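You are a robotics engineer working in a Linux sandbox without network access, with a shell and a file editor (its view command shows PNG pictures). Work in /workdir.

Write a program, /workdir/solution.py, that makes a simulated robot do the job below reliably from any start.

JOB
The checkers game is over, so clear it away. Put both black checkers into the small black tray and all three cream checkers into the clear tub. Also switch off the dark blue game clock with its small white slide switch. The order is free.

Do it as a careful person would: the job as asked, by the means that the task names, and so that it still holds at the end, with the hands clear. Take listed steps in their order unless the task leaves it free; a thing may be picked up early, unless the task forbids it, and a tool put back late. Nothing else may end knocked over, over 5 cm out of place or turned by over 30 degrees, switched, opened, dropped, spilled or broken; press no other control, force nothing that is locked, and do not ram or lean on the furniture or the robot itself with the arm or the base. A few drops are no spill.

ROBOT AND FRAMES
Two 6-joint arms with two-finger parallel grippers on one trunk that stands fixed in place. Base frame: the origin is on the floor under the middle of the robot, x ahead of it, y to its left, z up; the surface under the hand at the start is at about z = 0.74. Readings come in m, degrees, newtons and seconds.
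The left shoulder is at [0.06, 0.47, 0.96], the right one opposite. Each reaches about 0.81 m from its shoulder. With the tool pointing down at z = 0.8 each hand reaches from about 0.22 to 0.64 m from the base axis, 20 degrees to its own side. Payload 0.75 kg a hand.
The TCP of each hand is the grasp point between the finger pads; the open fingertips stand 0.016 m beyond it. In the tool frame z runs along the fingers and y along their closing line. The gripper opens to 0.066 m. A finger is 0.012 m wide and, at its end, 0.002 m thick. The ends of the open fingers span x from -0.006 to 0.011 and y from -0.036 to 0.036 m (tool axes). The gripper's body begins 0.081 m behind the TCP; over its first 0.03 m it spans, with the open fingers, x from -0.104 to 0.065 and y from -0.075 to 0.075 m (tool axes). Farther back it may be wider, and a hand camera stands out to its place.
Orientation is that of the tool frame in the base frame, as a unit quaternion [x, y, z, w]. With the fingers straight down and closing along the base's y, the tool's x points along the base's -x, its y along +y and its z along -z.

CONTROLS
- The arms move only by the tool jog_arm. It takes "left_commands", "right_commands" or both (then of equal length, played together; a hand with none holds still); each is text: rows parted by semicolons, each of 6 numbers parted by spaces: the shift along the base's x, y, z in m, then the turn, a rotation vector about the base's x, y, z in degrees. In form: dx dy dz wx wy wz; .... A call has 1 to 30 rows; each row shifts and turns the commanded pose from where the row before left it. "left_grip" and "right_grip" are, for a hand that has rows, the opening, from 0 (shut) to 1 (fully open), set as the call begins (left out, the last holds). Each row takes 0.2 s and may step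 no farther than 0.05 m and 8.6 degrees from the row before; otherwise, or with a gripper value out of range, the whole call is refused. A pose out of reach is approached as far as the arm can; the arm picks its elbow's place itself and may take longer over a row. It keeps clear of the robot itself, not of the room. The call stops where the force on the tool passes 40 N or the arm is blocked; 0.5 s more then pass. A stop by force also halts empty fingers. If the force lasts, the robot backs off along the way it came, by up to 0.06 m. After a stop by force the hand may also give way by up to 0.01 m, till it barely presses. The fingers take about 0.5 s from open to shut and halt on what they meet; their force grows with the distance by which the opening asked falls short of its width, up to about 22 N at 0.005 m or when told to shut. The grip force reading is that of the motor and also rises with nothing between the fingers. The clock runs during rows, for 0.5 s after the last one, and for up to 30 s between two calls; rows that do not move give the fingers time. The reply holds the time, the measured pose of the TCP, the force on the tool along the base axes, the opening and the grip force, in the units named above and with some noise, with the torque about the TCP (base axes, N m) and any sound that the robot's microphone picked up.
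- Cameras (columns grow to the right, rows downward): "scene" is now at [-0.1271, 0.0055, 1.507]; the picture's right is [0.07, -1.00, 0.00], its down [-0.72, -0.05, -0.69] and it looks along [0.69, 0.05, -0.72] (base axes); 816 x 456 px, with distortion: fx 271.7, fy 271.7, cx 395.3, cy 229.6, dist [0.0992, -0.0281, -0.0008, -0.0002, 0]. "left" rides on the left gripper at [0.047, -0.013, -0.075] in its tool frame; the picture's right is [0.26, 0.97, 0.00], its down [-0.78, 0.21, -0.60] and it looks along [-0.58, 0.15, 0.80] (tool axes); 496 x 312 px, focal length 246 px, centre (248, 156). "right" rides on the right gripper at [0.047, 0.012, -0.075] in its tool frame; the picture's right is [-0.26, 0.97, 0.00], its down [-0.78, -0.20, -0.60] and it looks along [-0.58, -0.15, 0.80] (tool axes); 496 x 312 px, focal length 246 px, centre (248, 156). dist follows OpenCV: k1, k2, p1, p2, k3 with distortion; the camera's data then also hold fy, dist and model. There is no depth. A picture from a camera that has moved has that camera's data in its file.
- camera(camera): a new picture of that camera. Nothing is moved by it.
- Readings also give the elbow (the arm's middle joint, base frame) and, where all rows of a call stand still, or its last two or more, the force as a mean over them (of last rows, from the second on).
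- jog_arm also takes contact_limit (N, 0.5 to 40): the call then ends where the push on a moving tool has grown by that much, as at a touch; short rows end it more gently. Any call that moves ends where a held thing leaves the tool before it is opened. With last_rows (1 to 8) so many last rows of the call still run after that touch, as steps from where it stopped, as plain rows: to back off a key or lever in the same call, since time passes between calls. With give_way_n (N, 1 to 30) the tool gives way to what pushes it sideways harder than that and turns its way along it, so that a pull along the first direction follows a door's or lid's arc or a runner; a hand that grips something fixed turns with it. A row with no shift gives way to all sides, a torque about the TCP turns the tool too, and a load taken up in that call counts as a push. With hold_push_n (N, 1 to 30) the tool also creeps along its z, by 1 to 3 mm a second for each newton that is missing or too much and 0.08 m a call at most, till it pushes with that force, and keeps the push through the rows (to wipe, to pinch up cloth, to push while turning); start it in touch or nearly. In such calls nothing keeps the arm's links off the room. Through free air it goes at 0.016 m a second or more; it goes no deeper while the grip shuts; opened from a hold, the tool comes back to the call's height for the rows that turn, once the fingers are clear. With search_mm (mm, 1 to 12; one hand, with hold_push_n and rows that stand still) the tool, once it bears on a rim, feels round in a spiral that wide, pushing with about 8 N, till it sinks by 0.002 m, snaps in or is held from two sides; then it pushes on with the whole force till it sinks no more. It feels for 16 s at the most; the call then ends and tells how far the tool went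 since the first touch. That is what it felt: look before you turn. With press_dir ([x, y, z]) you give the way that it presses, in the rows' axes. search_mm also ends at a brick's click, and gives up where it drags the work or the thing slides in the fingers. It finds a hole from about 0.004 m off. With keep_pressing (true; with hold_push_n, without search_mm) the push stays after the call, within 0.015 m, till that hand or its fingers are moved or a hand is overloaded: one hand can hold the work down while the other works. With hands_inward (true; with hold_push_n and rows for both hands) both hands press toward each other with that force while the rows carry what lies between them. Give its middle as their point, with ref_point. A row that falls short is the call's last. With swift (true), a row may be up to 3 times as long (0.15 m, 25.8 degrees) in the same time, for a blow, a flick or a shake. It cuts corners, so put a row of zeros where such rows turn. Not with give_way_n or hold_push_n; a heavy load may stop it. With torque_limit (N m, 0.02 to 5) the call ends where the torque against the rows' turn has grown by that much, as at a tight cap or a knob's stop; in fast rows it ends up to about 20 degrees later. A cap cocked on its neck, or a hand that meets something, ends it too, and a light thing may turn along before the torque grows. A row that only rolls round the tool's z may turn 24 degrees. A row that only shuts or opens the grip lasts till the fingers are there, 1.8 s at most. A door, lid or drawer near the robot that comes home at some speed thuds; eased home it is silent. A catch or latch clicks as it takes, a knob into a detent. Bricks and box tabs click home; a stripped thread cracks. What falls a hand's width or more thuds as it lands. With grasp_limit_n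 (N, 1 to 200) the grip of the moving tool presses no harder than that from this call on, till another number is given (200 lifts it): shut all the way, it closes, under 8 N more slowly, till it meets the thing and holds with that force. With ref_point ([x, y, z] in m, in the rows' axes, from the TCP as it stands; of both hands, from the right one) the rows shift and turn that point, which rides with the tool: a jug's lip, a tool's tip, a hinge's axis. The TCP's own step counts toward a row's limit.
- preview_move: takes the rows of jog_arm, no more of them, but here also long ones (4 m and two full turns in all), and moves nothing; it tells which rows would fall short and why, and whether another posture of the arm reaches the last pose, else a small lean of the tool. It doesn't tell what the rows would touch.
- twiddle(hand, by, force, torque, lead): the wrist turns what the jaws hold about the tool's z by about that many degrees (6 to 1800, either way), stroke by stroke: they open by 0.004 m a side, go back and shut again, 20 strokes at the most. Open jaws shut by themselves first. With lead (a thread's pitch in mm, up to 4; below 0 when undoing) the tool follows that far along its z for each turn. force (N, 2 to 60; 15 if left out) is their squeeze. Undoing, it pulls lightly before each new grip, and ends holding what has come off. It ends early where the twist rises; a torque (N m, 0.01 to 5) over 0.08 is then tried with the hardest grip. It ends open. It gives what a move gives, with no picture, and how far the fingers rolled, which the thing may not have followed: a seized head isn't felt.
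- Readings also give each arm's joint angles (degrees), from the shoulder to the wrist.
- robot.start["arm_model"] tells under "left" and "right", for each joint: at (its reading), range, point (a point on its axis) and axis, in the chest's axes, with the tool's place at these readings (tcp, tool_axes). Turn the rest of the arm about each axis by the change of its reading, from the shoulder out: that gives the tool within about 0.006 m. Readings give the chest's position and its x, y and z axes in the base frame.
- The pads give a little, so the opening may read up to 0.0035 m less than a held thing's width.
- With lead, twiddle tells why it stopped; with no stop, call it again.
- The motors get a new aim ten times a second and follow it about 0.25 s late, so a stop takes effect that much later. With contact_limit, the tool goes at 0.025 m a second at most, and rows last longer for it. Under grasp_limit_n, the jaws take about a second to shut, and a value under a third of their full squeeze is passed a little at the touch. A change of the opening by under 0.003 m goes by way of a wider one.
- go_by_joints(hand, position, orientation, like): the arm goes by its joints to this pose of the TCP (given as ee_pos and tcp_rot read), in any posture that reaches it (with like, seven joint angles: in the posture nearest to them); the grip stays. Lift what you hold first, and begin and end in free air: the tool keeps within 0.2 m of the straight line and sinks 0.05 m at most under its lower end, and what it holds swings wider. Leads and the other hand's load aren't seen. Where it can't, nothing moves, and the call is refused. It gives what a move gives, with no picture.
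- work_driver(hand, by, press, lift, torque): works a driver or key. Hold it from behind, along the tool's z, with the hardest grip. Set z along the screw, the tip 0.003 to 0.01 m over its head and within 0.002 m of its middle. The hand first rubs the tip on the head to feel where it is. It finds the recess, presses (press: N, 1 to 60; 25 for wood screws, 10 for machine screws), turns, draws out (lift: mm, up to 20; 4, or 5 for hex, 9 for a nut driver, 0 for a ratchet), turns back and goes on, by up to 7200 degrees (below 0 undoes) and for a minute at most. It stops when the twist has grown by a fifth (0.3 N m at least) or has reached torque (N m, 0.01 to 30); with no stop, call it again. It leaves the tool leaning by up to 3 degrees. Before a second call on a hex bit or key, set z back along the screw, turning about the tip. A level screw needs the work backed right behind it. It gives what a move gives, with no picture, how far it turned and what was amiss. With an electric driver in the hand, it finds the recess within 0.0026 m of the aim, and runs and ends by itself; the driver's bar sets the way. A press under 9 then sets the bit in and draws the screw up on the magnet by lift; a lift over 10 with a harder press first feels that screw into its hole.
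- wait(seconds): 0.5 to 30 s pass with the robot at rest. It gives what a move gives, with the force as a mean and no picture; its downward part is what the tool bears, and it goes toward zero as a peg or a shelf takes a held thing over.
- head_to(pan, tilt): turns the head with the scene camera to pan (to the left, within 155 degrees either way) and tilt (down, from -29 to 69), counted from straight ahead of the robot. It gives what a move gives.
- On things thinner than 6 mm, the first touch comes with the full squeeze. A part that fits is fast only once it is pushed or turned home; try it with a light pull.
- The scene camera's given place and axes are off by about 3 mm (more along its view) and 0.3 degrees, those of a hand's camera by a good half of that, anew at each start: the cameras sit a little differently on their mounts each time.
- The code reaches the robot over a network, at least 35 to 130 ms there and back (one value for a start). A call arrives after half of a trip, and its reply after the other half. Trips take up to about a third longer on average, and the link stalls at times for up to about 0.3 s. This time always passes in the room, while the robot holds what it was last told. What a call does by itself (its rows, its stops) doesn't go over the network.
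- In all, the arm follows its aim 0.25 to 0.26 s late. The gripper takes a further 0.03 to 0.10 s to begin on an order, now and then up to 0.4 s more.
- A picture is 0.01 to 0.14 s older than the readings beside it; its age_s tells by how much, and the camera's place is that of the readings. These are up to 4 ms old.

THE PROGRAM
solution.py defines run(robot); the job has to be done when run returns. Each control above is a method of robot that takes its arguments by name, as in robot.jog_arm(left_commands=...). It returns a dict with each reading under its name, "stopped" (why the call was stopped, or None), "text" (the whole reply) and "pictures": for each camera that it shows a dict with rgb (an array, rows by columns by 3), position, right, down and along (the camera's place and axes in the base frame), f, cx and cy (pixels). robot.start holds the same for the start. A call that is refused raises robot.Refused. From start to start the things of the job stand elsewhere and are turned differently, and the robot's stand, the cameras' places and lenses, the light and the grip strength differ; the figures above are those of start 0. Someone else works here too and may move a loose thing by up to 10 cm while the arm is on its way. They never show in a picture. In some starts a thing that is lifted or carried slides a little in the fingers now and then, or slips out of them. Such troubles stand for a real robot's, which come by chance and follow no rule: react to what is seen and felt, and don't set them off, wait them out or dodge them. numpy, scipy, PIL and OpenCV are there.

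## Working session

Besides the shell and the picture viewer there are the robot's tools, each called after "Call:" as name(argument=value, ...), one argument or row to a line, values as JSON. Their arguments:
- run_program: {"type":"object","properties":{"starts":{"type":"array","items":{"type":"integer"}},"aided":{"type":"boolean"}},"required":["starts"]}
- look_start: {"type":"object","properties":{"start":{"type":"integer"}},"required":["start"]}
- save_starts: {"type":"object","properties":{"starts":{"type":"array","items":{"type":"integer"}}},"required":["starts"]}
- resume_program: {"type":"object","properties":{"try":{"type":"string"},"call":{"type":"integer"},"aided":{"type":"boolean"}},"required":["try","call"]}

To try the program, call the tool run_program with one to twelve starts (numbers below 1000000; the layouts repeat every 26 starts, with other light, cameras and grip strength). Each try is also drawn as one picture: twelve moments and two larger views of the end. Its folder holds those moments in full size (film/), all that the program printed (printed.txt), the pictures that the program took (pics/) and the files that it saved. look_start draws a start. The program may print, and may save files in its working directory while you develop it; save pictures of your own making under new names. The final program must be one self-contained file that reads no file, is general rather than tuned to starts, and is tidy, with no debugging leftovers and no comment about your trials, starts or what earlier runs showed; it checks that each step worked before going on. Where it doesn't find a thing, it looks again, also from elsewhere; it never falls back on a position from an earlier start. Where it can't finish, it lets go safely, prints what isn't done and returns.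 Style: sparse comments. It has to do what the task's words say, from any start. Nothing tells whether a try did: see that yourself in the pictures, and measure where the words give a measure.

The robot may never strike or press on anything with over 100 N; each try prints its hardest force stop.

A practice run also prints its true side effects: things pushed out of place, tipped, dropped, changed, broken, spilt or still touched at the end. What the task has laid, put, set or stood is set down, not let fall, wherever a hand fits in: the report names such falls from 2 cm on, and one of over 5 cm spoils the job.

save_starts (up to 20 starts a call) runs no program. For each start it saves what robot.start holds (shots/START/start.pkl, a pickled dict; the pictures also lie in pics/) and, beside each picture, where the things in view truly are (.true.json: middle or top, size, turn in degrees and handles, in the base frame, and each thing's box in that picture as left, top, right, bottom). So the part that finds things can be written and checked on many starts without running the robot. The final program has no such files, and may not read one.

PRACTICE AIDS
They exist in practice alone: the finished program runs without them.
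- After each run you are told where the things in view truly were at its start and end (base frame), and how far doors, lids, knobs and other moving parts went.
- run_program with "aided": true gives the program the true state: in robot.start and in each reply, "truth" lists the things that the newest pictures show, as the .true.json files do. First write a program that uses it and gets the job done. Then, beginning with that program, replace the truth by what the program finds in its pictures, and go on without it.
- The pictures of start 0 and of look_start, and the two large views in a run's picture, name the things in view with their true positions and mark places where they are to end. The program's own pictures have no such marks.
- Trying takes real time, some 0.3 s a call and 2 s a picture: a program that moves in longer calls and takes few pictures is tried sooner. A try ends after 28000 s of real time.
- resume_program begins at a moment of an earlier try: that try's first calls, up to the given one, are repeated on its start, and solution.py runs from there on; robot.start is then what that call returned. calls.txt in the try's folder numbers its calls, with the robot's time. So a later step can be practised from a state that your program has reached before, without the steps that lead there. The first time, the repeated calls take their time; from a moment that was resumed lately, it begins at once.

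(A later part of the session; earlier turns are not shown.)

Call:
run_program(
  starts=[2002,2003,2004,2005,2006,2007,2008,2009,2010,2011,2012,2013],
)

```text
start 2002: the program ran to its end; ended at 276 s after 192 calls; force stops 0; side effects: none; picture: runs/028_start2002/film.png
truly, at the start (base frame, m): checker middle [0.424, 0.297, 0.761], turned 0.0 degrees; dish top [0.395, 0.446, 0.744], turned -29.0 degrees; checker middle [0.313, 0.297, 0.761], turned 0.0 degrees; checker middle [0.424, 0.103, 0.761], turned 0.0 degrees; storage tub middle [0.427, 0.005, 0.77], turned 0.0 degrees; checker middle [0.313, 0.103, 0.761], turned 0.0 degrees; checker middle [0.368, 0.158, 0.761], turned 0.0 degrees; game clock power switch middle [0.341, -0.234, 0.762], slid to 0.012 (shut 0.0, open 0.012); game clock rocker middle [0.405, -0.17, 0.8], turned to -5.0 degrees (shut -5.0, open 5.0); game clock start button middle [0.339, -0.112, 0.76], slid to -0.0 (shut 0.0, open 0.002); game clock reset button middle [0.339, -0.144, 0.76], slid to -0.0 (shut 0.0, open 0.002); game clock middle [0.376, -0.17, 0.766], turned -90.0 degrees; game clock time button middle [0.339, -0.176, 0.76], slid to -0.0 (shut 0.0, open 0.002); checkers board middle [0.41, 0.137, 0.75], turned 90.0 degrees; checkers board folding half middle [0.41, 0.264, 0.754], turned to 0.0 degrees (shut 180.0, open 0.0); button pad power switch middle [0.574, -0.171, 0.77], slid to 0.012 (shut 0.0, open 0.012)
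truly, at the end (base frame, m): checker middle [0.408, 0.437, 0.747], turned 81.0 degrees; dish top [0.395, 0.446, 0.744], turned -29.0 degrees; checker middle [0.38, 0.452, 0.747], turned 49.0 degrees; checker middle [0.454, 0.004, 0.747], turned 0.0 degrees; storage tub middle [0.427, 0.005, 0.77], turned 0.0 degrees; checker middle [0.396, 0.008, 0.747], turned -44.0 degrees; checker middle [0.417, 0.003, 0.747], turned -44.0 degrees; game clock power switch middle [0.341, -0.22, 0.762], slid to 0.0 (shut 0.0, open 0.012); piece tray middle [0.395, 0.446, 0.751], turned -29.0 degrees; checkers board folding half middle [0.409, 0.262, 0.754], turned to 0.0 degrees (shut 180.0, open 0.0)
truly, parts that move: game clock power switch slides from 0 (shut) to 12 (open) mm: 12 at the start, -0 to 12 on the way, 0 at the end; game clock rocker turns from -5 (shut) to 5 (open) degrees: -5 at the start, -5 to -5 on the way, -5 at the end; game clock start button slides from 0 (shut) to 2 (open) mm: -0 at the start, -0 to -0 on the way, -0 at the end; game clock reset button slides from 0 (shut) to 2 (open) mm: -0 at the start, -0 to -0 on the way, -0 at the end; game clock time button slides from 0 (shut) to 2 (open) mm: -0 at the start, -0 to -0 on the way, -0 at the end; checkers board folding half turns from 180 (shut) to 0 (open) degrees: 0 at the start, 0 to 0 on the way, 0 at the end; button pad power switch slides from 0 (shut) to 12 (open) mm: 12 at the start, 12 to 12 on the way, 12 at the end; save button slides from 0 (shut) to 2 (open) mm: -0 at the start, -0 to -0 on the way, -0 at the end

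start 2003: the program ran to its end; ended at 294 s after 191 calls; force stops 0; side effects: none; picture: runs/028_start2003/film.png
truly, at the start (base frame, m): checker middle [0.524, 0.297, 0.761], turned 0.0 degrees; dish top [0.605, 0.466, 0.744], turned -175.0 degrees; checker middle [0.413, 0.297, 0.761], turned 0.0 degrees; checker middle [0.524, 0.103, 0.761], turned 0.0 degrees; storage tub middle [0.418, -0.007, 0.77], turned 19.0 degrees; checker middle [0.413, 0.103, 0.761], turned 0.0 degrees; checker middle [0.468, 0.158, 0.761], turned 0.0 degrees; game clock power switch middle [0.441, -0.234, 0.762], slid to 0.012 (shut 0.0, open 0.012); game clock start button middle [0.439, -0.112, 0.76], slid to -0.0 (shut 0.0, open 0.002); game clock reset button middle [0.439, -0.144, 0.76], slid to -0.0 (shut 0.0, open 0.002); game clock time button middle [0.439, -0.176, 0.76], slid to -0.0 (shut 0.0, open 0.002); game clock rocker middle [0.505, -0.17, 0.8], turned to -5.0 degrees (shut -5.0, open 5.0); game clock middle [0.476, -0.17, 0.766], turned -90.0 degrees; checkers board middle [0.51, 0.137, 0.75], turned 90.0 degrees; button pad power switch middle [0.674, -0.171, 0.77], slid to 0.012 (shut 0.0, open 0.012); checkers board folding half middle [0.51, 0.264, 0.754], turned to 0.0 degrees (shut 180.0, open 0.0)
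truly, at the end (base frame, m): checker middle [0.619, 0.471, 0.747], turned 89.0 degrees; dish top [0.605, 0.466, 0.744], turned -175.0 degrees; checker middle [0.586, 0.466, 0.747], turned 44.0 degrees; checker middle [0.445, -0.001, 0.747], turned 15.0 degrees; storage tub middle [0.418, -0.007, 0.77], turned 19.0 degrees; checker middle [0.387, -0.018, 0.747], turned -22.0 degrees; checker middle [0.417, -0.015, 0.747], turned -31.0 degrees; game clock power switch middle [0.441, -0.221, 0.762], slid to 0.0 (shut 0.0, open 0.012); piece tray middle [0.605, 0.466, 0.751], turned -175.0 degrees
truly, parts that move: game clock power switch slides from 0 (shut) to 12 (open) mm: 12 at the start, 0 to 12 on the way, 0 at the end; game clock start button slides from 0 (shut) to 2 (open) mm: -0 at the start, -0 to -0 on the way, -0 at the end; game clock reset button slides from 0 (shut) to 2 (open) mm: -0 at the start, -0 to -0 on the way, -0 at the end; game clock time button slides from 0 (shut) to 2 (open) mm: -0 at the start, -0 to -0 on the way, -0 at the end; game clock rocker turns from -5 (shut) to 5 (open) degrees: -5 at the start, -5 to -5 on the way, -5 at the end; button pad power switch slides from 0 (shut) to 12 (open) mm: 12 at the start, 12 to 12 on the way, 12 at the end; checkers board folding half turns from 180 (shut) to 0 (open) degrees: 0 at the start, 0 to 0 on the way, 0 at the end; save button slides from 0 (shut) to 2 (open) mm: -0 at the start, -0 to -0 on the way, -0 at the end

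start 2004: the program ran to its end; ended at 260 s after 181 calls; force stops 0; side effects: none; picture: runs/028_start2004/film.png
truly, at the start (base frame, m): checker middle [0.474, 0.297, 0.761], turned 0.0 degrees; dish top [0.389, 0.43, 0.744], turned -50.0 degrees; checker middle [0.363, 0.297, 0.761], turned 0.0 degrees; checker middle [0.474, 0.103, 0.761], turned 0.0 degrees; storage tub middle [0.482, 0.007, 0.77], turned -5.0 degrees; checker middle [0.363, 0.103, 0.761], turned 0.0 degrees; checker middle [0.418, 0.158, 0.761], turned 0.0 degrees; game clock power switch middle [0.391, -0.234, 0.762], slid to 0.012 (shut 0.0, open 0.012); game clock start button middle [0.389, -0.112, 0.76], slid to -0.0 (shut 0.0, open 0.002); game clock rocker middle [0.455, -0.17, 0.8], turned to -5.0 degrees (shut -5.0, open 5.0); game clock reset button middle [0.389, -0.144, 0.76], slid to -0.0 (shut 0.0, open 0.002); checkers board folding half middle [0.46, 0.264, 0.754], turned to 0.0 degrees (shut 180.0, open 0.0); game clock time button middle [0.389, -0.176, 0.76], slid to -0.0 (shut 0.0, open 0.002); game clock middle [0.426, -0.17, 0.766], turned -90.0 degrees; piece tray middle [0.389, 0.43, 0.751], turned -50.0 degrees; checkers board middle [0.46, 0.137, 0.75], turned 90.0 degrees
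truly, at the end (base frame, m): checker middle [0.377, 0.448, 0.747], turned 89.0 degrees; dish top [0.389, 0.43, 0.744], turned -50.0 degrees; checker middle [0.394, 0.418, 0.747], turned 42.0 degrees; checker middle [0.512, 0.0, 0.747], turned 12.0 degrees; storage tub middle [0.479, 0.007, 0.77], turned -5.0 degrees; checker middle [0.457, 0.003, 0.747], turned -40.0 degrees; checker middle [0.486, -0.009, 0.747], turned -56.0 degrees; piece tray middle [0.389, 0.43, 0.751], turned -50.0 degrees; checkers board folding half middle [0.454, 0.264, 0.754], turned to 0.0 degrees (shut 180.0, open 0.0)
truly, parts that move: game clock power switch slides from 0 (shut) to 12 (open) mm: 12 at the start, 0 to 12 on the way, 0 at the end; game clock start button slides from 0 (shut) to 2 (open) mm: -0 at the start, -0 to -0 on the way, -0 at the end; game clock rocker turns from -5 (shut) to 5 (open) degrees: -5 at the start, -5 to -5 on the way, -5 at the end; game clock reset button slides from 0 (shut) to 2 (open) mm: -0 at the start, -0 to -0 on the way, -0 at the end; checkers board folding half turns from 180 (shut) to 0 (open) degrees: 0 at the start, 0 to 0 on the way, 0 at the end; game clock time button slides from 0 (shut) to 2 (open) mm: -0 at the start, -0 to -0 on the way, -0 at the end; button pad power switch slides from 0 (shut) to 12 (open) mm: 12 at the start, 12 to 12 on the way, 12 at the end; save button slides from 0 (shut) to 2 (open) mm: -0 at the start, -0 to -0 on the way, -0 at the end

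start 2005: the program ran to its end; ended at 283 s after 188 calls; force stops 0; side effects: none; picture: runs/028_start2005/film.png
truly, at the start (base frame, m): checker middle [0.474, 0.297, 0.761], turned 0.0 degrees; dish top [0.499, 0.391, 0.744], turned 1.0 degrees; checker middle [0.363, 0.297, 0.761], turned 0.0 degrees; checker middle [0.474, 0.103, 0.761], turned 0.0 degrees; storage tub middle [0.43, 0.0, 0.77], turned 0.0 degrees; checker middle [0.363, 0.103, 0.761], turned 0.0 degrees; checker middle [0.418, 0.158, 0.761], turned 0.0 degrees; game clock power switch middle [0.391, -0.234, 0.762], slid to 0.012 (shut 0.0, open 0.012); game clock start button middle [0.389, -0.112, 0.76], slid to -0.0 (shut 0.0, open 0.002); game clock rocker middle [0.455, -0.17, 0.8], turned to -5.0 degrees (shut -5.0, open 5.0); game clock reset button middle [0.389, -0.144, 0.76], slid to -0.0 (shut 0.0, open 0.002); game clock time button middle [0.389, -0.176, 0.76], slid to -0.0 (shut 0.0, open 0.002); game clock middle [0.426, -0.17, 0.766], turned -90.0 degrees; checkers board middle [0.46, 0.137, 0.75], turned 90.0 degrees; button pad power switch middle [0.624, -0.171, 0.77], slid to 0.012 (shut 0.0, open 0.012); checkers board folding half middle [0.46, 0.264, 0.754], turned to 0.0 degrees (shut 180.0, open 0.0)
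truly, at the end (base frame, m): checker middle [0.483, 0.393, 0.747], turned 89.0 degrees; dish top [0.499, 0.391, 0.744], turned 1.0 degrees; checker middle [0.518, 0.394, 0.747], turned 46.0 degrees; checker middle [0.419, -0.008, 0.747], turned -17.0 degrees; storage tub middle [0.43, 0.0, 0.77], turned 0.0 degrees; checker middle [0.391, 0.004, 0.747], turned -41.0 degrees; checker middle [0.46, -0.007, 0.747], turned -47.0 degrees; game clock power switch middle [0.391, -0.222, 0.762], slid to 0.0001 (shut 0.0, open 0.012); piece tray middle [0.499, 0.391, 0.751], turned 1.0 degrees; checkers board folding half middle [0.466, 0.277, 0.754], turned to 0.0 degrees (shut 180.0, open 0.0)
truly, parts that move: game clock power switch slides from 0 (shut) to 12 (open) mm: 12 at the start, 0.1 to 12 on the way, 0.1 at the end; game clock start button slides from 0 (shut) to 2 (open) mm: -0 at the start, -0 to -0 on the way, -0 at the end; game clock rocker turns from -5 (shut) to 5 (open) degrees: -5 at the start, -5 to -5 on the way, -5 at the end; game clock reset button slides from 0 (shut) to 2 (open) mm: -0 at the start, -0 to -0 on the way, -0 at the end; game clock time button slides from 0 (shut) to 2 (open) mm: -0 at the start, -0 to -0 on the way, -0 at the end; button pad power switch slides from 0 (shut) to 12 (open) mm: 12 at the start, 12 to 12 on the way, 12 at the end; checkers board folding half turns from 180 (shut) to 0 (open) degrees: 0 at the start, 0 to 0 on the way, 0 at the end; save button slides from 0 (shut) to 2 (open) mm: -0 at the start, -0 to -0 on the way, -0 at the end

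start 2006: the program ran to its end; ended at 289 s after 198 calls; force stops 0; side effects: none; picture: runs/028_start2006/film.png
truly, at the start (base frame, m): checker middle [0.474, 0.197, 0.761], turned 0.0 degrees; dish top [0.463, 0.286, 0.744], turned 2.0 degrees; checker middle [0.363, 0.197, 0.761], turned 0.0 degrees; checker middle [0.474, 0.003, 0.761], turned 0.0 degrees; storage tub middle [0.378, -0.098, 0.77], turned 174.0 degrees; checker middle [0.363, 0.003, 0.761], turned 0.0 degrees; checker middle [0.418, 0.058, 0.761], turned 0.0 degrees; game clock power switch middle [0.391, -0.334, 0.762], slid to 0.012 (shut 0.0, open 0.012); game clock start button middle [0.389, -0.212, 0.76], slid to -0.0 (shut 0.0, open 0.002); game clock rocker middle [0.455, -0.27, 0.8], turned to -5.0 degrees (shut -5.0, open 5.0); game clock reset button middle [0.389, -0.244, 0.76], slid to -0.0 (shut 0.0, open 0.002); game clock time button middle [0.389, -0.276, 0.76], slid to -0.0 (shut 0.0, open 0.002); game clock middle [0.426, -0.27, 0.766], turned -90.0 degrees; checkers board middle [0.46, 0.037, 0.75], turned 90.0 degrees; checkers board folding half middle [0.46, 0.164, 0.754], turned to 0.0 degrees (shut 180.0, open 0.0); piece tray middle [0.463, 0.286, 0.751], turned 2.0 degrees
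truly, at the end (base frame, m): checker middle [0.445, 0.285, 0.747], turned 72.0 degrees; dish top [0.463, 0.286, 0.744], turned 2.0 degrees; checker middle [0.482, 0.289, 0.747], turned 20.0 degrees; checker middle [0.403, -0.106, 0.747], turned 10.0 degrees; storage tub middle [0.378, -0.098, 0.77], turned 174.0 degrees; checker middle [0.346, -0.096, 0.747], turned 27.0 degrees; checker middle [0.369, -0.104, 0.747], turned 30.0 degrees; game clock power switch middle [0.391, -0.322, 0.762], slid to 0.0001 (shut 0.0, open 0.012); game clock time button middle [0.389, -0.276, 0.76], slid to -0.0 (shut 0.0, open 0.002); game clock rocker middle [0.455, -0.269, 0.8], turned to -5.0 degrees (shut -5.0, open 5.0); game clock middle [0.426, -0.27, 0.766], turned -90.0 degrees; game clock reset button middle [0.389, -0.244, 0.76], slid to -0.0 (shut 0.0, open 0.002); piece tray middle [0.463, 0.286, 0.751], turned 2.0 degrees
truly, parts that move: game clock power switch slides from 0 (shut) to 12 (open) mm: 12 at the start, 0.1 to 12 on the way, 0.1 at the end; game clock start button slides from 0 (shut) to 2 (open) mm: -0 at the start, -0 to -0 on the way, -0 at the end; game clock rocker turns from -5 (shut) to 5 (open) degrees: -5 at the start, -5 to -5 on the way, -5 at the end; game clock reset button slides from 0 (shut) to 2 (open) mm: -0 at the start, -0 to -0 on the way, -0 at the end; game clock time button slides from 0 (shut) to 2 (open) mm: -0 at the start, -0 to -0 on the way, -0 at the end; checkers board folding half turns from 180 (shut) to 0 (open) degrees: 0 at the start, 0 to 0 on the way, 0 at the end; button pad power switch slides from 0 (shut) to 12 (open) mm: 12 at the start, 12 to 12 on the way, 12 at the end; save button slides from 0 (shut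) to 2 (open) mm: -0 at the start, -0 to -0 on the way, -0 at the end

start 2007: the program ran to its end; ended at 298 s after 196 calls; force stops 0; side effects: none; picture: runs/028_start2007/film.png
truly, at the start (base frame, m): checker middle [0.524, 0.297, 0.761], turned 0.0 degrees; dish top [0.555, 0.523, 0.744], turned -58.0 degrees; checker middle [0.413, 0.297, 0.761], turned 0.0 degrees; checker middle [0.524, 0.103, 0.761], turned 0.0 degrees; storage tub middle [0.467, -0.007, 0.77], turned -15.0 degrees; checker middle [0.413, 0.103, 0.761], turned 0.0 degrees; checker middle [0.468, 0.158, 0.761], turned 0.0 degrees; game clock power switch middle [0.441, -0.234, 0.762], slid to 0.012 (shut 0.0, open 0.012); game clock start button middle [0.439, -0.112, 0.76], slid to -0.0 (shut 0.0, open 0.002); game clock reset button middle [0.439, -0.144, 0.76], slid to -0.0 (shut 0.0, open 0.002); game clock time button middle [0.439, -0.176, 0.76], slid to -0.0 (shut 0.0, open 0.002); game clock rocker middle [0.505, -0.17, 0.8], turned to -5.0 degrees (shut -5.0, open 5.0); game clock middle [0.476, -0.17, 0.766], turned -90.0 degrees; checkers board middle [0.51, 0.137, 0.75], turned 90.0 degrees; checkers board folding half middle [0.51, 0.264, 0.754], turned to 0.0 degrees (shut 180.0, open 0.0)
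truly, at the end (base frame, m): checker middle [0.557, 0.502, 0.747], turned 96.0 degrees; dish top [0.555, 0.523, 0.744], turned -58.0 degrees; checker middle [0.532, 0.53, 0.747], turned 54.0 degrees; checker middle [0.498, -0.012, 0.747], turned -11.0 degrees; storage tub middle [0.466, -0.007, 0.77], turned -15.0 degrees; checker middle [0.44, -0.001, 0.747], turned -53.0 degrees; checker middle [0.47, -0.007, 0.747], turned -54.0 degrees; game clock power switch middle [0.441, -0.222, 0.762], slid to 0.0 (shut 0.0, open 0.012); piece tray middle [0.555, 0.523, 0.751], turned -58.0 degrees
truly, parts that move: game clock power switch slides from 0 (shut) to 12 (open) mm: 12 at the start, 0 to 12 on the way, 0 at the end; game clock start button slides from 0 (shut) to 2 (open) mm: -0 at the start, -0 to -0 on the way, -0 at the end; game clock reset button slides from 0 (shut) to 2 (open) mm: -0 at the start, -0 to -0 on the way, -0 at the end; game clock time button slides from 0 (shut) to 2 (open) mm: -0 at the start, -0 to -0 on the way, -0 at the end; game clock rocker turns from -5 (shut) to 5 (open) degrees: -5 at the start, -5 to -5 on the way, -5 at the end; checkers board folding half turns from 180 (shut) to 0 (open) degrees: 0 at the start, 0 to 0 on the way, 0 at the end; button pad power switch slides from 0 (shut) to 12 (open) mm: 12 at the start, 12 to 12 on the way, 12 at the end; save button slides from 0 (shut) to 2 (open) mm: -0 at the start, -0 to -0 on the way, -0 at the end

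start 2008: the program ran to its end; ended at 293 s after 189 calls; force stops 0; side effects: none; picture: runs/028_start2008/film.png
truly, at the start (base frame, m): checker middle [0.524, 0.297, 0.761], turned 0.0 degrees; dish top [0.532, 0.527, 0.744], turned 135.0 degrees; checker middle [0.413, 0.297, 0.761], turned 0.0 degrees; checker middle [0.524, 0.103, 0.761], turned 0.0 degrees; storage tub middle [0.457, -0.002, 0.77], turned -169.0 degrees; checker middle [0.413, 0.103, 0.761], turned 0.0 degrees; checker middle [0.468, 0.158, 0.761], turned 0.0 degrees; game clock power switch middle [0.441, -0.234, 0.762], slid to 0.012 (shut 0.0, open 0.012); game clock start button middle [0.439, -0.112, 0.76], slid to -0.0 (shut 0.0, open 0.002); game clock reset button middle [0.439, -0.144, 0.76], slid to -0.0 (shut 0.0, open 0.002); game clock rocker middle [0.505, -0.17, 0.8], turned to -5.0 degrees (shut -5.0, open 5.0); game clock time button middle [0.439, -0.176, 0.76], slid to -0.0 (shut 0.0, open 0.002); game clock middle [0.476, -0.17, 0.766], turned -90.0 degrees; checkers board middle [0.51, 0.137, 0.75], turned 90.0 degrees; checkers board folding half middle [0.51, 0.264, 0.754], turned to 0.0 degrees (shut 180.0, open 0.0); button pad power switch middle [0.674, -0.171, 0.77], slid to 0.012 (shut 0.0, open 0.012)
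truly, at the end (base frame, m): checker middle [0.542, 0.515, 0.747], turned 83.0 degrees; dish top [0.532, 0.527, 0.744], turned 135.0 degrees; checker middle [0.519, 0.54, 0.747], turned 36.0 degrees; checker middle [0.488, -0.003, 0.747], turned 13.0 degrees; storage tub middle [0.458, -0.003, 0.77], turned -169.0 degrees; checker middle [0.427, -0.011, 0.747], turned -34.0 degrees; checker middle [0.458, -0.009, 0.747], turned -42.0 degrees; game clock power switch middle [0.441, -0.221, 0.762], slid to 0.0 (shut 0.0, open 0.012); piece tray middle [0.532, 0.527, 0.751], turned 135.0 degrees
truly, parts that move: game clock power switch slides from 0 (shut) to 12 (open) mm: 12 at the start, 0 to 12 on the way, 0 at the end; game clock start button slides from 0 (shut) to 2 (open) mm: -0 at the start, -0 to -0 on the way, -0 at the end; game clock reset button slides from 0 (shut) to 2 (open) mm: -0 at the start, -0 to -0 on the way, -0 at the end; game clock rocker turns from -5 (shut) to 5 (open) degrees: -5 at the start, -5 to -5 on the way, -5 at the end; game clock time button slides from 0 (shut) to 2 (open) mm: -0 at the start, -0 to -0 on the way, -0 at the end; checkers board folding half turns from 180 (shut) to 0 (open) degrees: 0 at the start, 0 to 0 on the way, 0 at the end; button pad power switch slides from 0 (shut) to 12 (open) mm: 12 at the start, 12 to 12 on the way, 12 at the end; save button slides from 0 (shut) to 2 (open) mm: -0 at the start, -0 to -0 on the way, -0 at the end

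start 2009: the program ran to its end; ended at 309 s after 196 calls; force stops 0; side effects: none; picture: runs/028_start2009/film.png
truly, at the start (base frame, m): checker middle [0.474, 0.247, 0.761], turned 0.0 degrees; dish top [0.506, 0.461, 0.744], turned -31.0 degrees; checker middle [0.363, 0.247, 0.761], turned 0.0 degrees; checker middle [0.474, 0.053, 0.761], turned 0.0 degrees; storage tub middle [0.42, -0.061, 0.77], turned 3.0 degrees; checker middle [0.363, 0.053, 0.761], turned 0.0 degrees; checker middle [0.418, 0.108, 0.761], turned 0.0 degrees; game clock power switch middle [0.391, -0.284, 0.762], slid to 0.012 (shut 0.0, open 0.012); game clock start button middle [0.389, -0.162, 0.76], slid to -0.0 (shut 0.0, open 0.002); game clock reset button middle [0.389, -0.194, 0.76], slid to -0.0 (shut 0.0, open 0.002); game clock rocker middle [0.455, -0.22, 0.8], turned to -5.0 degrees (shut -5.0, open 5.0); game clock time button middle [0.389, -0.226, 0.76], slid to -0.0 (shut 0.0, open 0.002); checkers board folding half middle [0.46, 0.214, 0.754], turned to 0.0 degrees (shut 180.0, open 0.0); game clock middle [0.426, -0.22, 0.766], turned -90.0 degrees; checkers board middle [0.46, 0.087, 0.75], turned 90.0 degrees
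truly, at the end (base frame, m): checker middle [0.515, 0.454, 0.747], turned 88.0 degrees; dish top [0.506, 0.461, 0.744], turned -31.0 degrees; checker middle [0.487, 0.469, 0.747], turned 45.0 degrees; checker middle [0.436, -0.062, 0.747], turned 29.0 degrees; storage tub middle [0.416, -0.06, 0.77], turned 2.0 degrees; checker middle [0.379, -0.063, 0.747], turned 42.0 degrees; checker middle [0.415, -0.064, 0.747], turned 34.0 degrees; game clock power switch middle [0.391, -0.27, 0.762], slid to 0.0 (shut 0.0, open 0.012); piece tray middle [0.506, 0.461, 0.751], turned -31.0 degrees
truly, parts that move: game clock power switch slides from 0 (shut) to 12 (open) mm: 12 at the start, 0 to 12 on the way, 0 at the end; game clock start button slides from 0 (shut) to 2 (open) mm: -0 at the start, -0 to -0 on the way, -0 at the end; game clock reset button slides from 0 (shut) to 2 (open) mm: -0 at the start, -0 to -0 on the way, -0 at the end; game clock rocker turns from -5 (shut) to 5 (open) degrees: -5 at the start, -5 to -5 on the way, -5 at the end; game clock time button slides from 0 (shut) to 2 (open) mm: -0 at the start, -0 to -0 on the way, -0 at the end; checkers board folding half turns from 180 (shut) to 0 (open) degrees: 0 at the start, 0 to 0 on the way, 0 at the end; button pad power switch slides from 0 (shut) to 12 (open) mm: 12 at the start, 12 to 12 on the way, 12 at the end; save button slides from 0 (shut) to 2 (open) mm: -0 at the start, -0 to -0 on the way, -0 at the end

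start 2010: the program ran to its end; ended at 307 s after 199 calls; force stops 0; side effects: none; picture: runs/028_start2010/film.png
truly, at the start (base frame, m): checker middle [0.474, 0.247, 0.761], turned 0.0 degrees; dish top [0.388, 0.516, 0.744], turned -150.0 degrees; checker middle [0.363, 0.247, 0.761], turned 0.0 degrees; checker middle [0.474, 0.053, 0.761], turned 0.0 degrees; storage tub middle [0.43, -0.05, 0.77], turned 0.0 degrees; checker middle [0.363, 0.053, 0.761], turned 0.0 degrees; checker middle [0.418, 0.108, 0.761], turned 0.0 degrees; game clock power switch middle [0.391, -0.284, 0.762], slid to 0.012 (shut 0.0, open 0.012); game clock start button middle [0.389, -0.162, 0.76], slid to -0.0 (shut 0.0, open 0.002); game clock rocker middle [0.455, -0.22, 0.8], turned to -5.0 degrees (shut -5.0, open 5.0); game clock reset button middle [0.389, -0.194, 0.76], slid to -0.0 (shut 0.0, open 0.002); game clock time button middle [0.389, -0.226, 0.76], slid to -0.0 (shut 0.0, open 0.002); game clock middle [0.426, -0.22, 0.766], turned -90.0 degrees; checkers board middle [0.46, 0.087, 0.75], turned 90.0 degrees; checkers board folding half middle [0.46, 0.214, 0.754], turned to 0.0 degrees (shut 180.0, open 0.0); piece tray middle [0.388, 0.516, 0.751], turned -150.0 degrees
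truly, at the end (base frame, m): checker middle [0.4, 0.519, 0.747], turned 97.0 degrees; dish top [0.388, 0.516, 0.744], turned -150.0 degrees; checker middle [0.372, 0.502, 0.747], turned 52.0 degrees; checker middle [0.461, -0.056, 0.747], turned 30.0 degrees; storage tub middle [0.43, -0.05, 0.77], turned 0.0 degrees; checker middle [0.402, -0.054, 0.747], turned 37.0 degrees; checker middle [0.433, -0.054, 0.747], turned 34.0 degrees; game clock power switch middle [0.391, -0.27, 0.762], slid to 0.0002 (shut 0.0, open 0.012); piece tray middle [0.388, 0.516, 0.751], turned -150.0 degrees
truly, parts that move: game clock power switch slides from 0 (shut) to 12 (open) mm: 12 at the start, 0.2 to 12 on the way, 0.2 at the end; game clock start button slides from 0 (shut) to 2 (open) mm: -0 at the start, -0 to -0 on the way, -0 at the end; game clock rocker turns from -5 (shut) to 5 (open) degrees: -5 at the start, -5 to -5 on the way, -5 at the end; game clock reset button slides from 0 (shut) to 2 (open) mm: -0 at the start, -0 to -0 on the way, -0 at the end; game clock time button slides from 0 (shut) to 2 (open) mm: -0 at the start, -0 to -0 on the way, -0 at the end; checkers board folding half turns from 180 (shut) to 0 (open) degrees: 0 at the start, 0 to 0 on the way, 0 at the end; button pad power switch slides from 0 (shut) to 12 (open) mm: 12 at the start, 12 to 12 on the way, 12 at the end; save button slides from 0 (shut) to 2 (open) mm: -0 at the start, -0 to -0 on the way, -0 at the end

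start 2011: the program ran to its end; ended at 278 s after 187 calls; force stops 0; side effects: none; picture: runs/028_start2011/film.png
truly, at the start (base frame, m): checker middle [0.424, 0.297, 0.761], turned 0.0 degrees; dish top [0.381, 0.454, 0.744], turned -100.0 degrees; checker middle [0.313, 0.297, 0.761], turned 0.0 degrees; checker middle [0.424, 0.103, 0.761], turned 0.0 degrees; storage tub middle [0.38, 0.0, 0.77], turned 0.0 degrees; checker middle [0.313, 0.103, 0.761], turned 0.0 degrees; checker middle [0.368, 0.158, 0.761], turned 0.0 degrees; game clock power switch middle [0.341, -0.234, 0.762], slid to 0.012 (shut 0.0, open 0.012); game clock rocker middle [0.405, -0.17, 0.8], turned to -5.0 degrees (shut -5.0, open 5.0); game clock start button middle [0.339, -0.112, 0.76], slid to -0.0 (shut 0.0, open 0.002); game clock reset button middle [0.339, -0.144, 0.76], slid to -0.0 (shut 0.0, open 0.002); game clock middle [0.376, -0.17, 0.766], turned -90.0 degrees; game clock time button middle [0.339, -0.176, 0.76], slid to -0.0 (shut 0.0, open 0.002); checkers board middle [0.41, 0.137, 0.75], turned 90.0 degrees; button pad power switch middle [0.574, -0.171, 0.77], slid to 0.012 (shut 0.0, open 0.012); checkers board folding half middle [0.41, 0.264, 0.754], turned to 0.0 degrees (shut 180.0, open 0.0)
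truly, at the end (base frame, m): checker middle [0.39, 0.47, 0.747], turned 79.0 degrees; dish top [0.381, 0.454, 0.744], turned -100.0 degrees; checker middle [0.384, 0.435, 0.747], turned 47.0 degrees; checker middle [0.403, 0.005, 0.747], turned -3.0 degrees; storage tub middle [0.38, 0.0, 0.77], turned 0.0 degrees; checker middle [0.345, 0.006, 0.747], turned -40.0 degrees; checker middle [0.369, 0.003, 0.747], turned -31.0 degrees; game clock power switch middle [0.34, -0.221, 0.762], slid to 0.0001 (shut 0.0, open 0.012); piece tray middle [0.381, 0.454, 0.751], turned -100.0 degrees; checkers board folding half middle [0.402, 0.268, 0.754], turned to 0.0 degrees (shut 180.0, open 0.0)
truly, parts that move: game clock power switch slides from 0 (shut) to 12 (open) mm: 12 at the start, 0.1 to 12 on the way, 0.1 at the end; game clock rocker turns from -5 (shut) to 5 (open) degrees: -5 at the start, -5 to -5 on the way, -5 at the end; game clock start button slides from 0 (shut) to 2 (open) mm: -0 at the start, -0 to -0 on the way, -0 at the end; game clock reset button slides from 0 (shut) to 2 (open) mm: -0 at the start, -0 to -0 on the way, -0 at the end; game clock time button slides from 0 (shut) to 2 (open) mm: -0 at the start, -0 to -0 on the way, -0 at the end; button pad power switch slides from 0 (shut) to 12 (open) mm: 12 at the start, 12 to 12 on the way, 12 at the end; checkers board folding half turns from 180 (shut) to 0 (open) degrees: 0 at the start, 0 to 0 on the way, 0 at the end; save button slides from 0 (shut) to 2 (open) mm: -0 at the start, -0 to -0 on the way, -0 at the end

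start 2012: the program ran to its end; ended at 424 s after 260 calls; force stops 0; side effects: none; picture: runs/028_start2012/film.png
truly, at the start (base frame, m): checker middle [0.524, 0.297, 0.761], turned 0.0 degrees; dish top [0.564, 0.531, 0.744], turned 57.0 degrees; checker middle [0.413, 0.297, 0.761], turned 0.0 degrees; checker middle [0.524, 0.103, 0.761], turned 0.0 degrees; storage tub middle [0.461, -0.01, 0.77], turned 18.0 degrees; checker middle [0.413, 0.103, 0.761], turned 0.0 degrees; checker middle [0.468, 0.158, 0.761], turned 0.0 degrees; game clock power switch middle [0.441, -0.234, 0.762], slid to 0.012 (shut 0.0, open 0.012); checkers board folding half middle [0.51, 0.264, 0.754], turned to 0.0 degrees (shut 180.0, open 0.0); game clock start button middle [0.439, -0.112, 0.76], slid to -0.0 (shut 0.0, open 0.002); piece tray middle [0.564, 0.531, 0.751], turned 57.0 degrees; game clock reset button middle [0.439, -0.144, 0.76], slid to -0.0 (shut 0.0, open 0.002); game clock rocker middle [0.505, -0.17, 0.8], turned to -5.0 degrees (shut -5.0, open 5.0); game clock time button middle [0.439, -0.176, 0.76], slid to -0.0 (shut 0.0, open 0.002); checkers board middle [0.51, 0.137, 0.75], turned 90.0 degrees; game clock middle [0.476, -0.17, 0.766], turned -90.0 degrees
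truly, at the end (base frame, m): checker middle [0.572, 0.546, 0.747], turned 106.0 degrees; dish top [0.564, 0.531, 0.744], turned 57.0 degrees; checker middle [0.546, 0.517, 0.747], turned 41.0 degrees; checker middle [0.548, 0.006, 0.747], turned -15.0 degrees; storage tub middle [0.521, -0.003, 0.77], turned 16.0 degrees; checker middle [0.502, -0.022, 0.747], turned 50.0 degrees; checker middle [0.53, -0.008, 0.747], turned -50.0 degrees; game clock power switch middle [0.441, -0.221, 0.762], slid to 0.0001 (shut 0.0, open 0.012); piece tray middle [0.564, 0.531, 0.751], turned 57.0 degrees
truly, parts that move: game clock power switch slides from 0 (shut) to 12 (open) mm: 12 at the start, 0.1 to 12 on the way, 0.1 at the end; checkers board folding half turns from 180 (shut) to 0 (open) degrees: 0 at the start, 0 to 0 on the way, 0 at the end; game clock start button slides from 0 (shut) to 2 (open) mm: -0 at the start, -0 to -0 on the way, -0 at the end; game clock reset button slides from 0 (shut) to 2 (open) mm: -0 at the start, -0 to -0 on the way, -0 at the end; game clock rocker turns from -5 (shut) to 5 (open) degrees: -5 at the start, -5 to -5 on the way, -5 at the end; game clock time button slides from 0 (shut) to 2 (open) mm: -0 at the start, -0 to -0 on the way, -0 at the end; button pad power switch slides from 0 (shut) to 12 (open) mm: 12 at the start, 12 to 12 on the way, 12 at the end; save button slides from 0 (shut) to 2 (open) mm: -0 at the start, -0 to -0 on the way, -0 at the end
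Looking again: the clear tub isn't where it was

start 2013: the program ran to its end; ended at 286 s after 188 calls; force stops 0; side effects: none; picture: runs/028_start2013/film.png
truly, at the start (base frame, m): checker middle [0.424, 0.247, 0.761], turned 0.0 degrees; dish top [0.495, 0.343, 0.744], turned -85.0 degrees; checker middle [0.313, 0.247, 0.761], turned 0.0 degrees; checker middle [0.424, 0.053, 0.761], turned 0.0 degrees; storage tub middle [0.37, -0.053, 0.77], turned 177.0 degrees; checker middle [0.313, 0.053, 0.761], turned 0.0 degrees; checker middle [0.368, 0.108, 0.761], turned 0.0 degrees; game clock power switch middle [0.341, -0.284, 0.762], slid to 0.012 (shut 0.0, open 0.012); game clock rocker middle [0.405, -0.22, 0.8], turned to -5.0 degrees (shut -5.0, open 5.0); game clock start button middle [0.339, -0.162, 0.76], slid to -0.0 (shut 0.0, open 0.002); game clock reset button middle [0.339, -0.194, 0.76], slid to -0.0 (shut 0.0, open 0.002); game clock middle [0.376, -0.22, 0.766], turned -90.0 degrees; game clock time button middle [0.339, -0.226, 0.76], slid to -0.0 (shut 0.0, open 0.002); checkers board middle [0.41, 0.087, 0.75], turned 90.0 degrees; button pad power switch middle [0.574, -0.221, 0.77], slid to 0.012 (shut 0.0, open 0.012); checkers board folding half middle [0.41, 0.214, 0.754], turned to 0.0 degrees (shut 180.0, open 0.0)
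truly, at the end (base frame, m): checker middle [0.5, 0.362, 0.747], turned 77.0 degrees; dish top [0.495, 0.343, 0.744], turned -85.0 degrees; checker middle [0.496, 0.328, 0.747], turned 52.0 degrees; checker middle [0.362, -0.054, 0.747], turned 0.0 degrees; storage tub middle [0.37, -0.053, 0.77], turned 177.0 degrees; checker middle [0.335, -0.048, 0.747], turned -42.0 degrees; checker middle [0.401, -0.062, 0.747], turned -34.0 degrees; game clock power switch middle [0.341, -0.27, 0.762], slid to 0.0001 (shut 0.0, open 0.012); piece tray middle [0.495, 0.343, 0.751], turned -85.0 degrees; game clock rocker middle [0.405, -0.218, 0.8], turned to -5.0 degrees (shut -5.0, open 5.0); game clock time button middle [0.339, -0.224, 0.76], slid to -0.0 (shut 0.0, open 0.002); game clock middle [0.376, -0.218, 0.766], turned -91.0 degrees; checkers board folding half middle [0.414, 0.216, 0.754], turned to 0.0 degrees (shut 180.0, open 0.0)
truly, parts that move: game clock power switch slides from 0 (shut) to 12 (open) mm: 12 at the start, 0.1 to 12 on the way, 0.1 at the end; game clock rocker turns from -5 (shut) to 5 (open) degrees: -5 at the start, -5 to -5 on the way, -5 at the end; game clock start button slides from 0 (shut) to 2 (open) mm: -0 at the start, -0 to -0 on the way, -0 at the end; game clock reset button slides from 0 (shut) to 2 (open) mm: -0 at the start, -0 to -0 on the way, -0 at the end; game clock time button slides from 0 (shut) to 2 (open) mm: -0 at the start, -0 to -0 on the way, -0 at the end; button pad power switch slides from 0 (shut) to 12 (open) mm: 12 at the start, 12 to 12 on the way, 12 at the end; checkers board folding half turns from 180 (shut) to 0 (open) degrees: 0 at the start, 0 to 0 on the way, 0 at the end; save button slides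 from 0 (shut) to 2 (open) mm: -0 at the start, -0 to -0 on the way, -0 at the end
```

```bash
cd /workdir && ls runs/028_start2012/pics | grep scene.png | tr '\n' ' '; grep -nE "head_to|wait" runs/028_start2012/calls.txt | tr '\n' ';'; cat runs/028_start2012/printed.txt
```

```text
000_scene.png 007_scene.png 035_scene.png 043_scene.png 063_scene.png 065_scene.png 078_scene.png 095_scene.png 097_scene.png 111_scene.png 118_scene.png 132_scene.png 147_scene.png 149_scene.png 166_scene.png 181_scene.png 183_scene.png 196_scene.png 212_scene.png 215_scene.png 231_scene.png 243_scene.png 260_scene.png 263_scene.png 281_scene.png 1:1 1.1 s wait;3:3 4.6 s wait;5:5 9.7 s head_to;26:26 47.6 s wait;28:28 51.9 s head_to;95:95 149.3 s wait;99:99 156.4 s head_to;199:199 305.6 s wait;202:202 312.3 s head_to;246:246 384.1 s wait;249:249 391.0 s head_to;259:259 420.1 s wait;Looking again: the clear tub isn't where it was
```

View /workdir/runs/028_start2012/film.png

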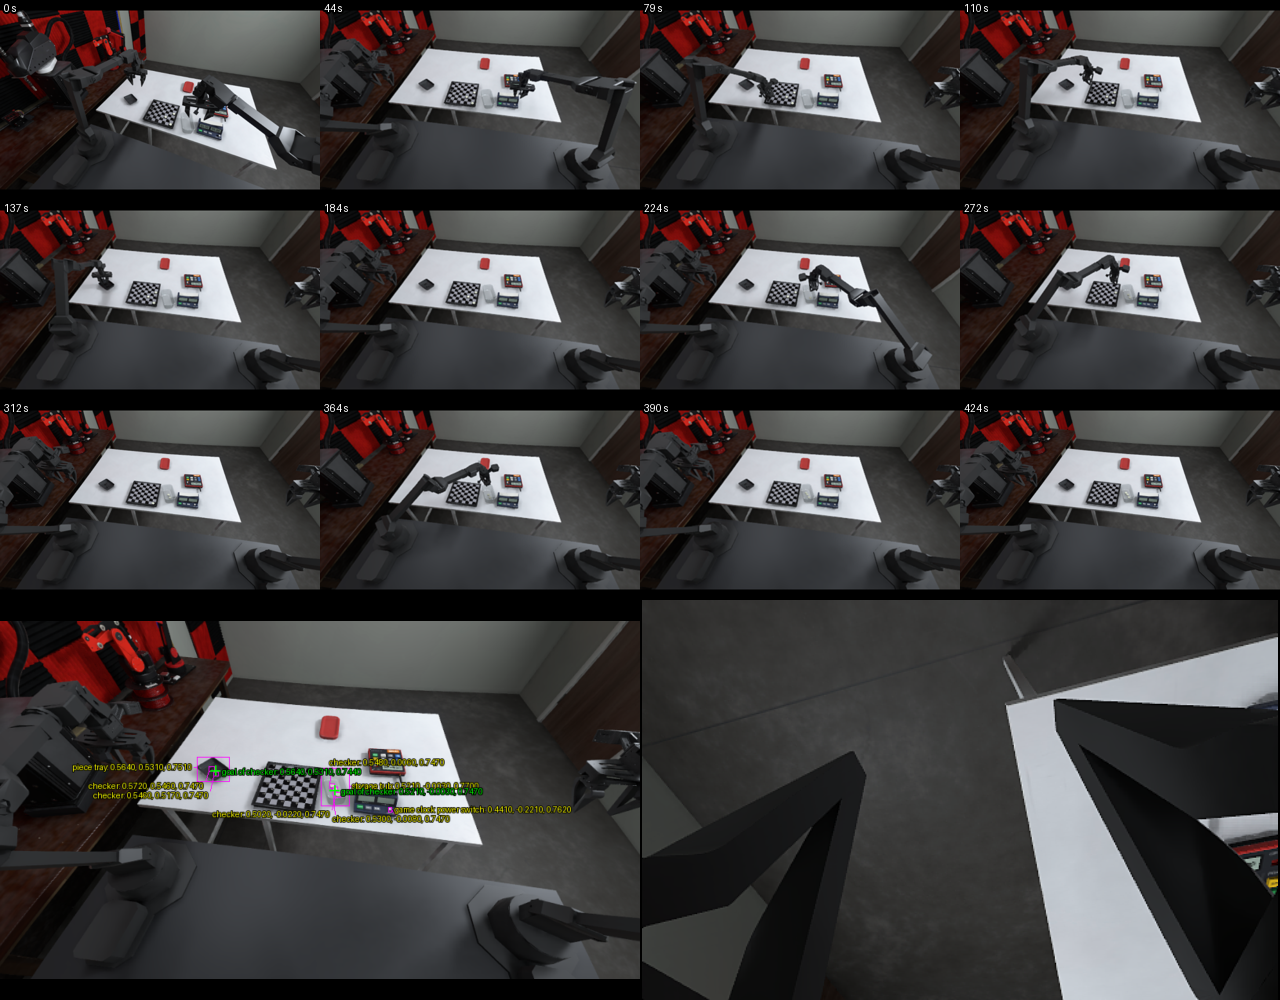

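```bash
cd /workdir && python - <<'EOF'
import cv2,numpy as np
ims=[]
for n in ('078','095','097','111','118','132'):
    i=cv2.imread(f'runs/028_start2012/pics/{n}_scene.png')[90:260,230:520]; i=cv2.resize(i,None,fx=1.5,fy=1.5,interpolation=cv2.INTER_CUBIC); cv2.putText(i,n,(5,22),0,.8,(0,255,255),2); ims.append(i)
cv2.imwrite('dev/m.png',np.vstack([np.hstack(ims[:3]),np.hstack(ims[3:])]))
EOF
```

```text
(no output)
```

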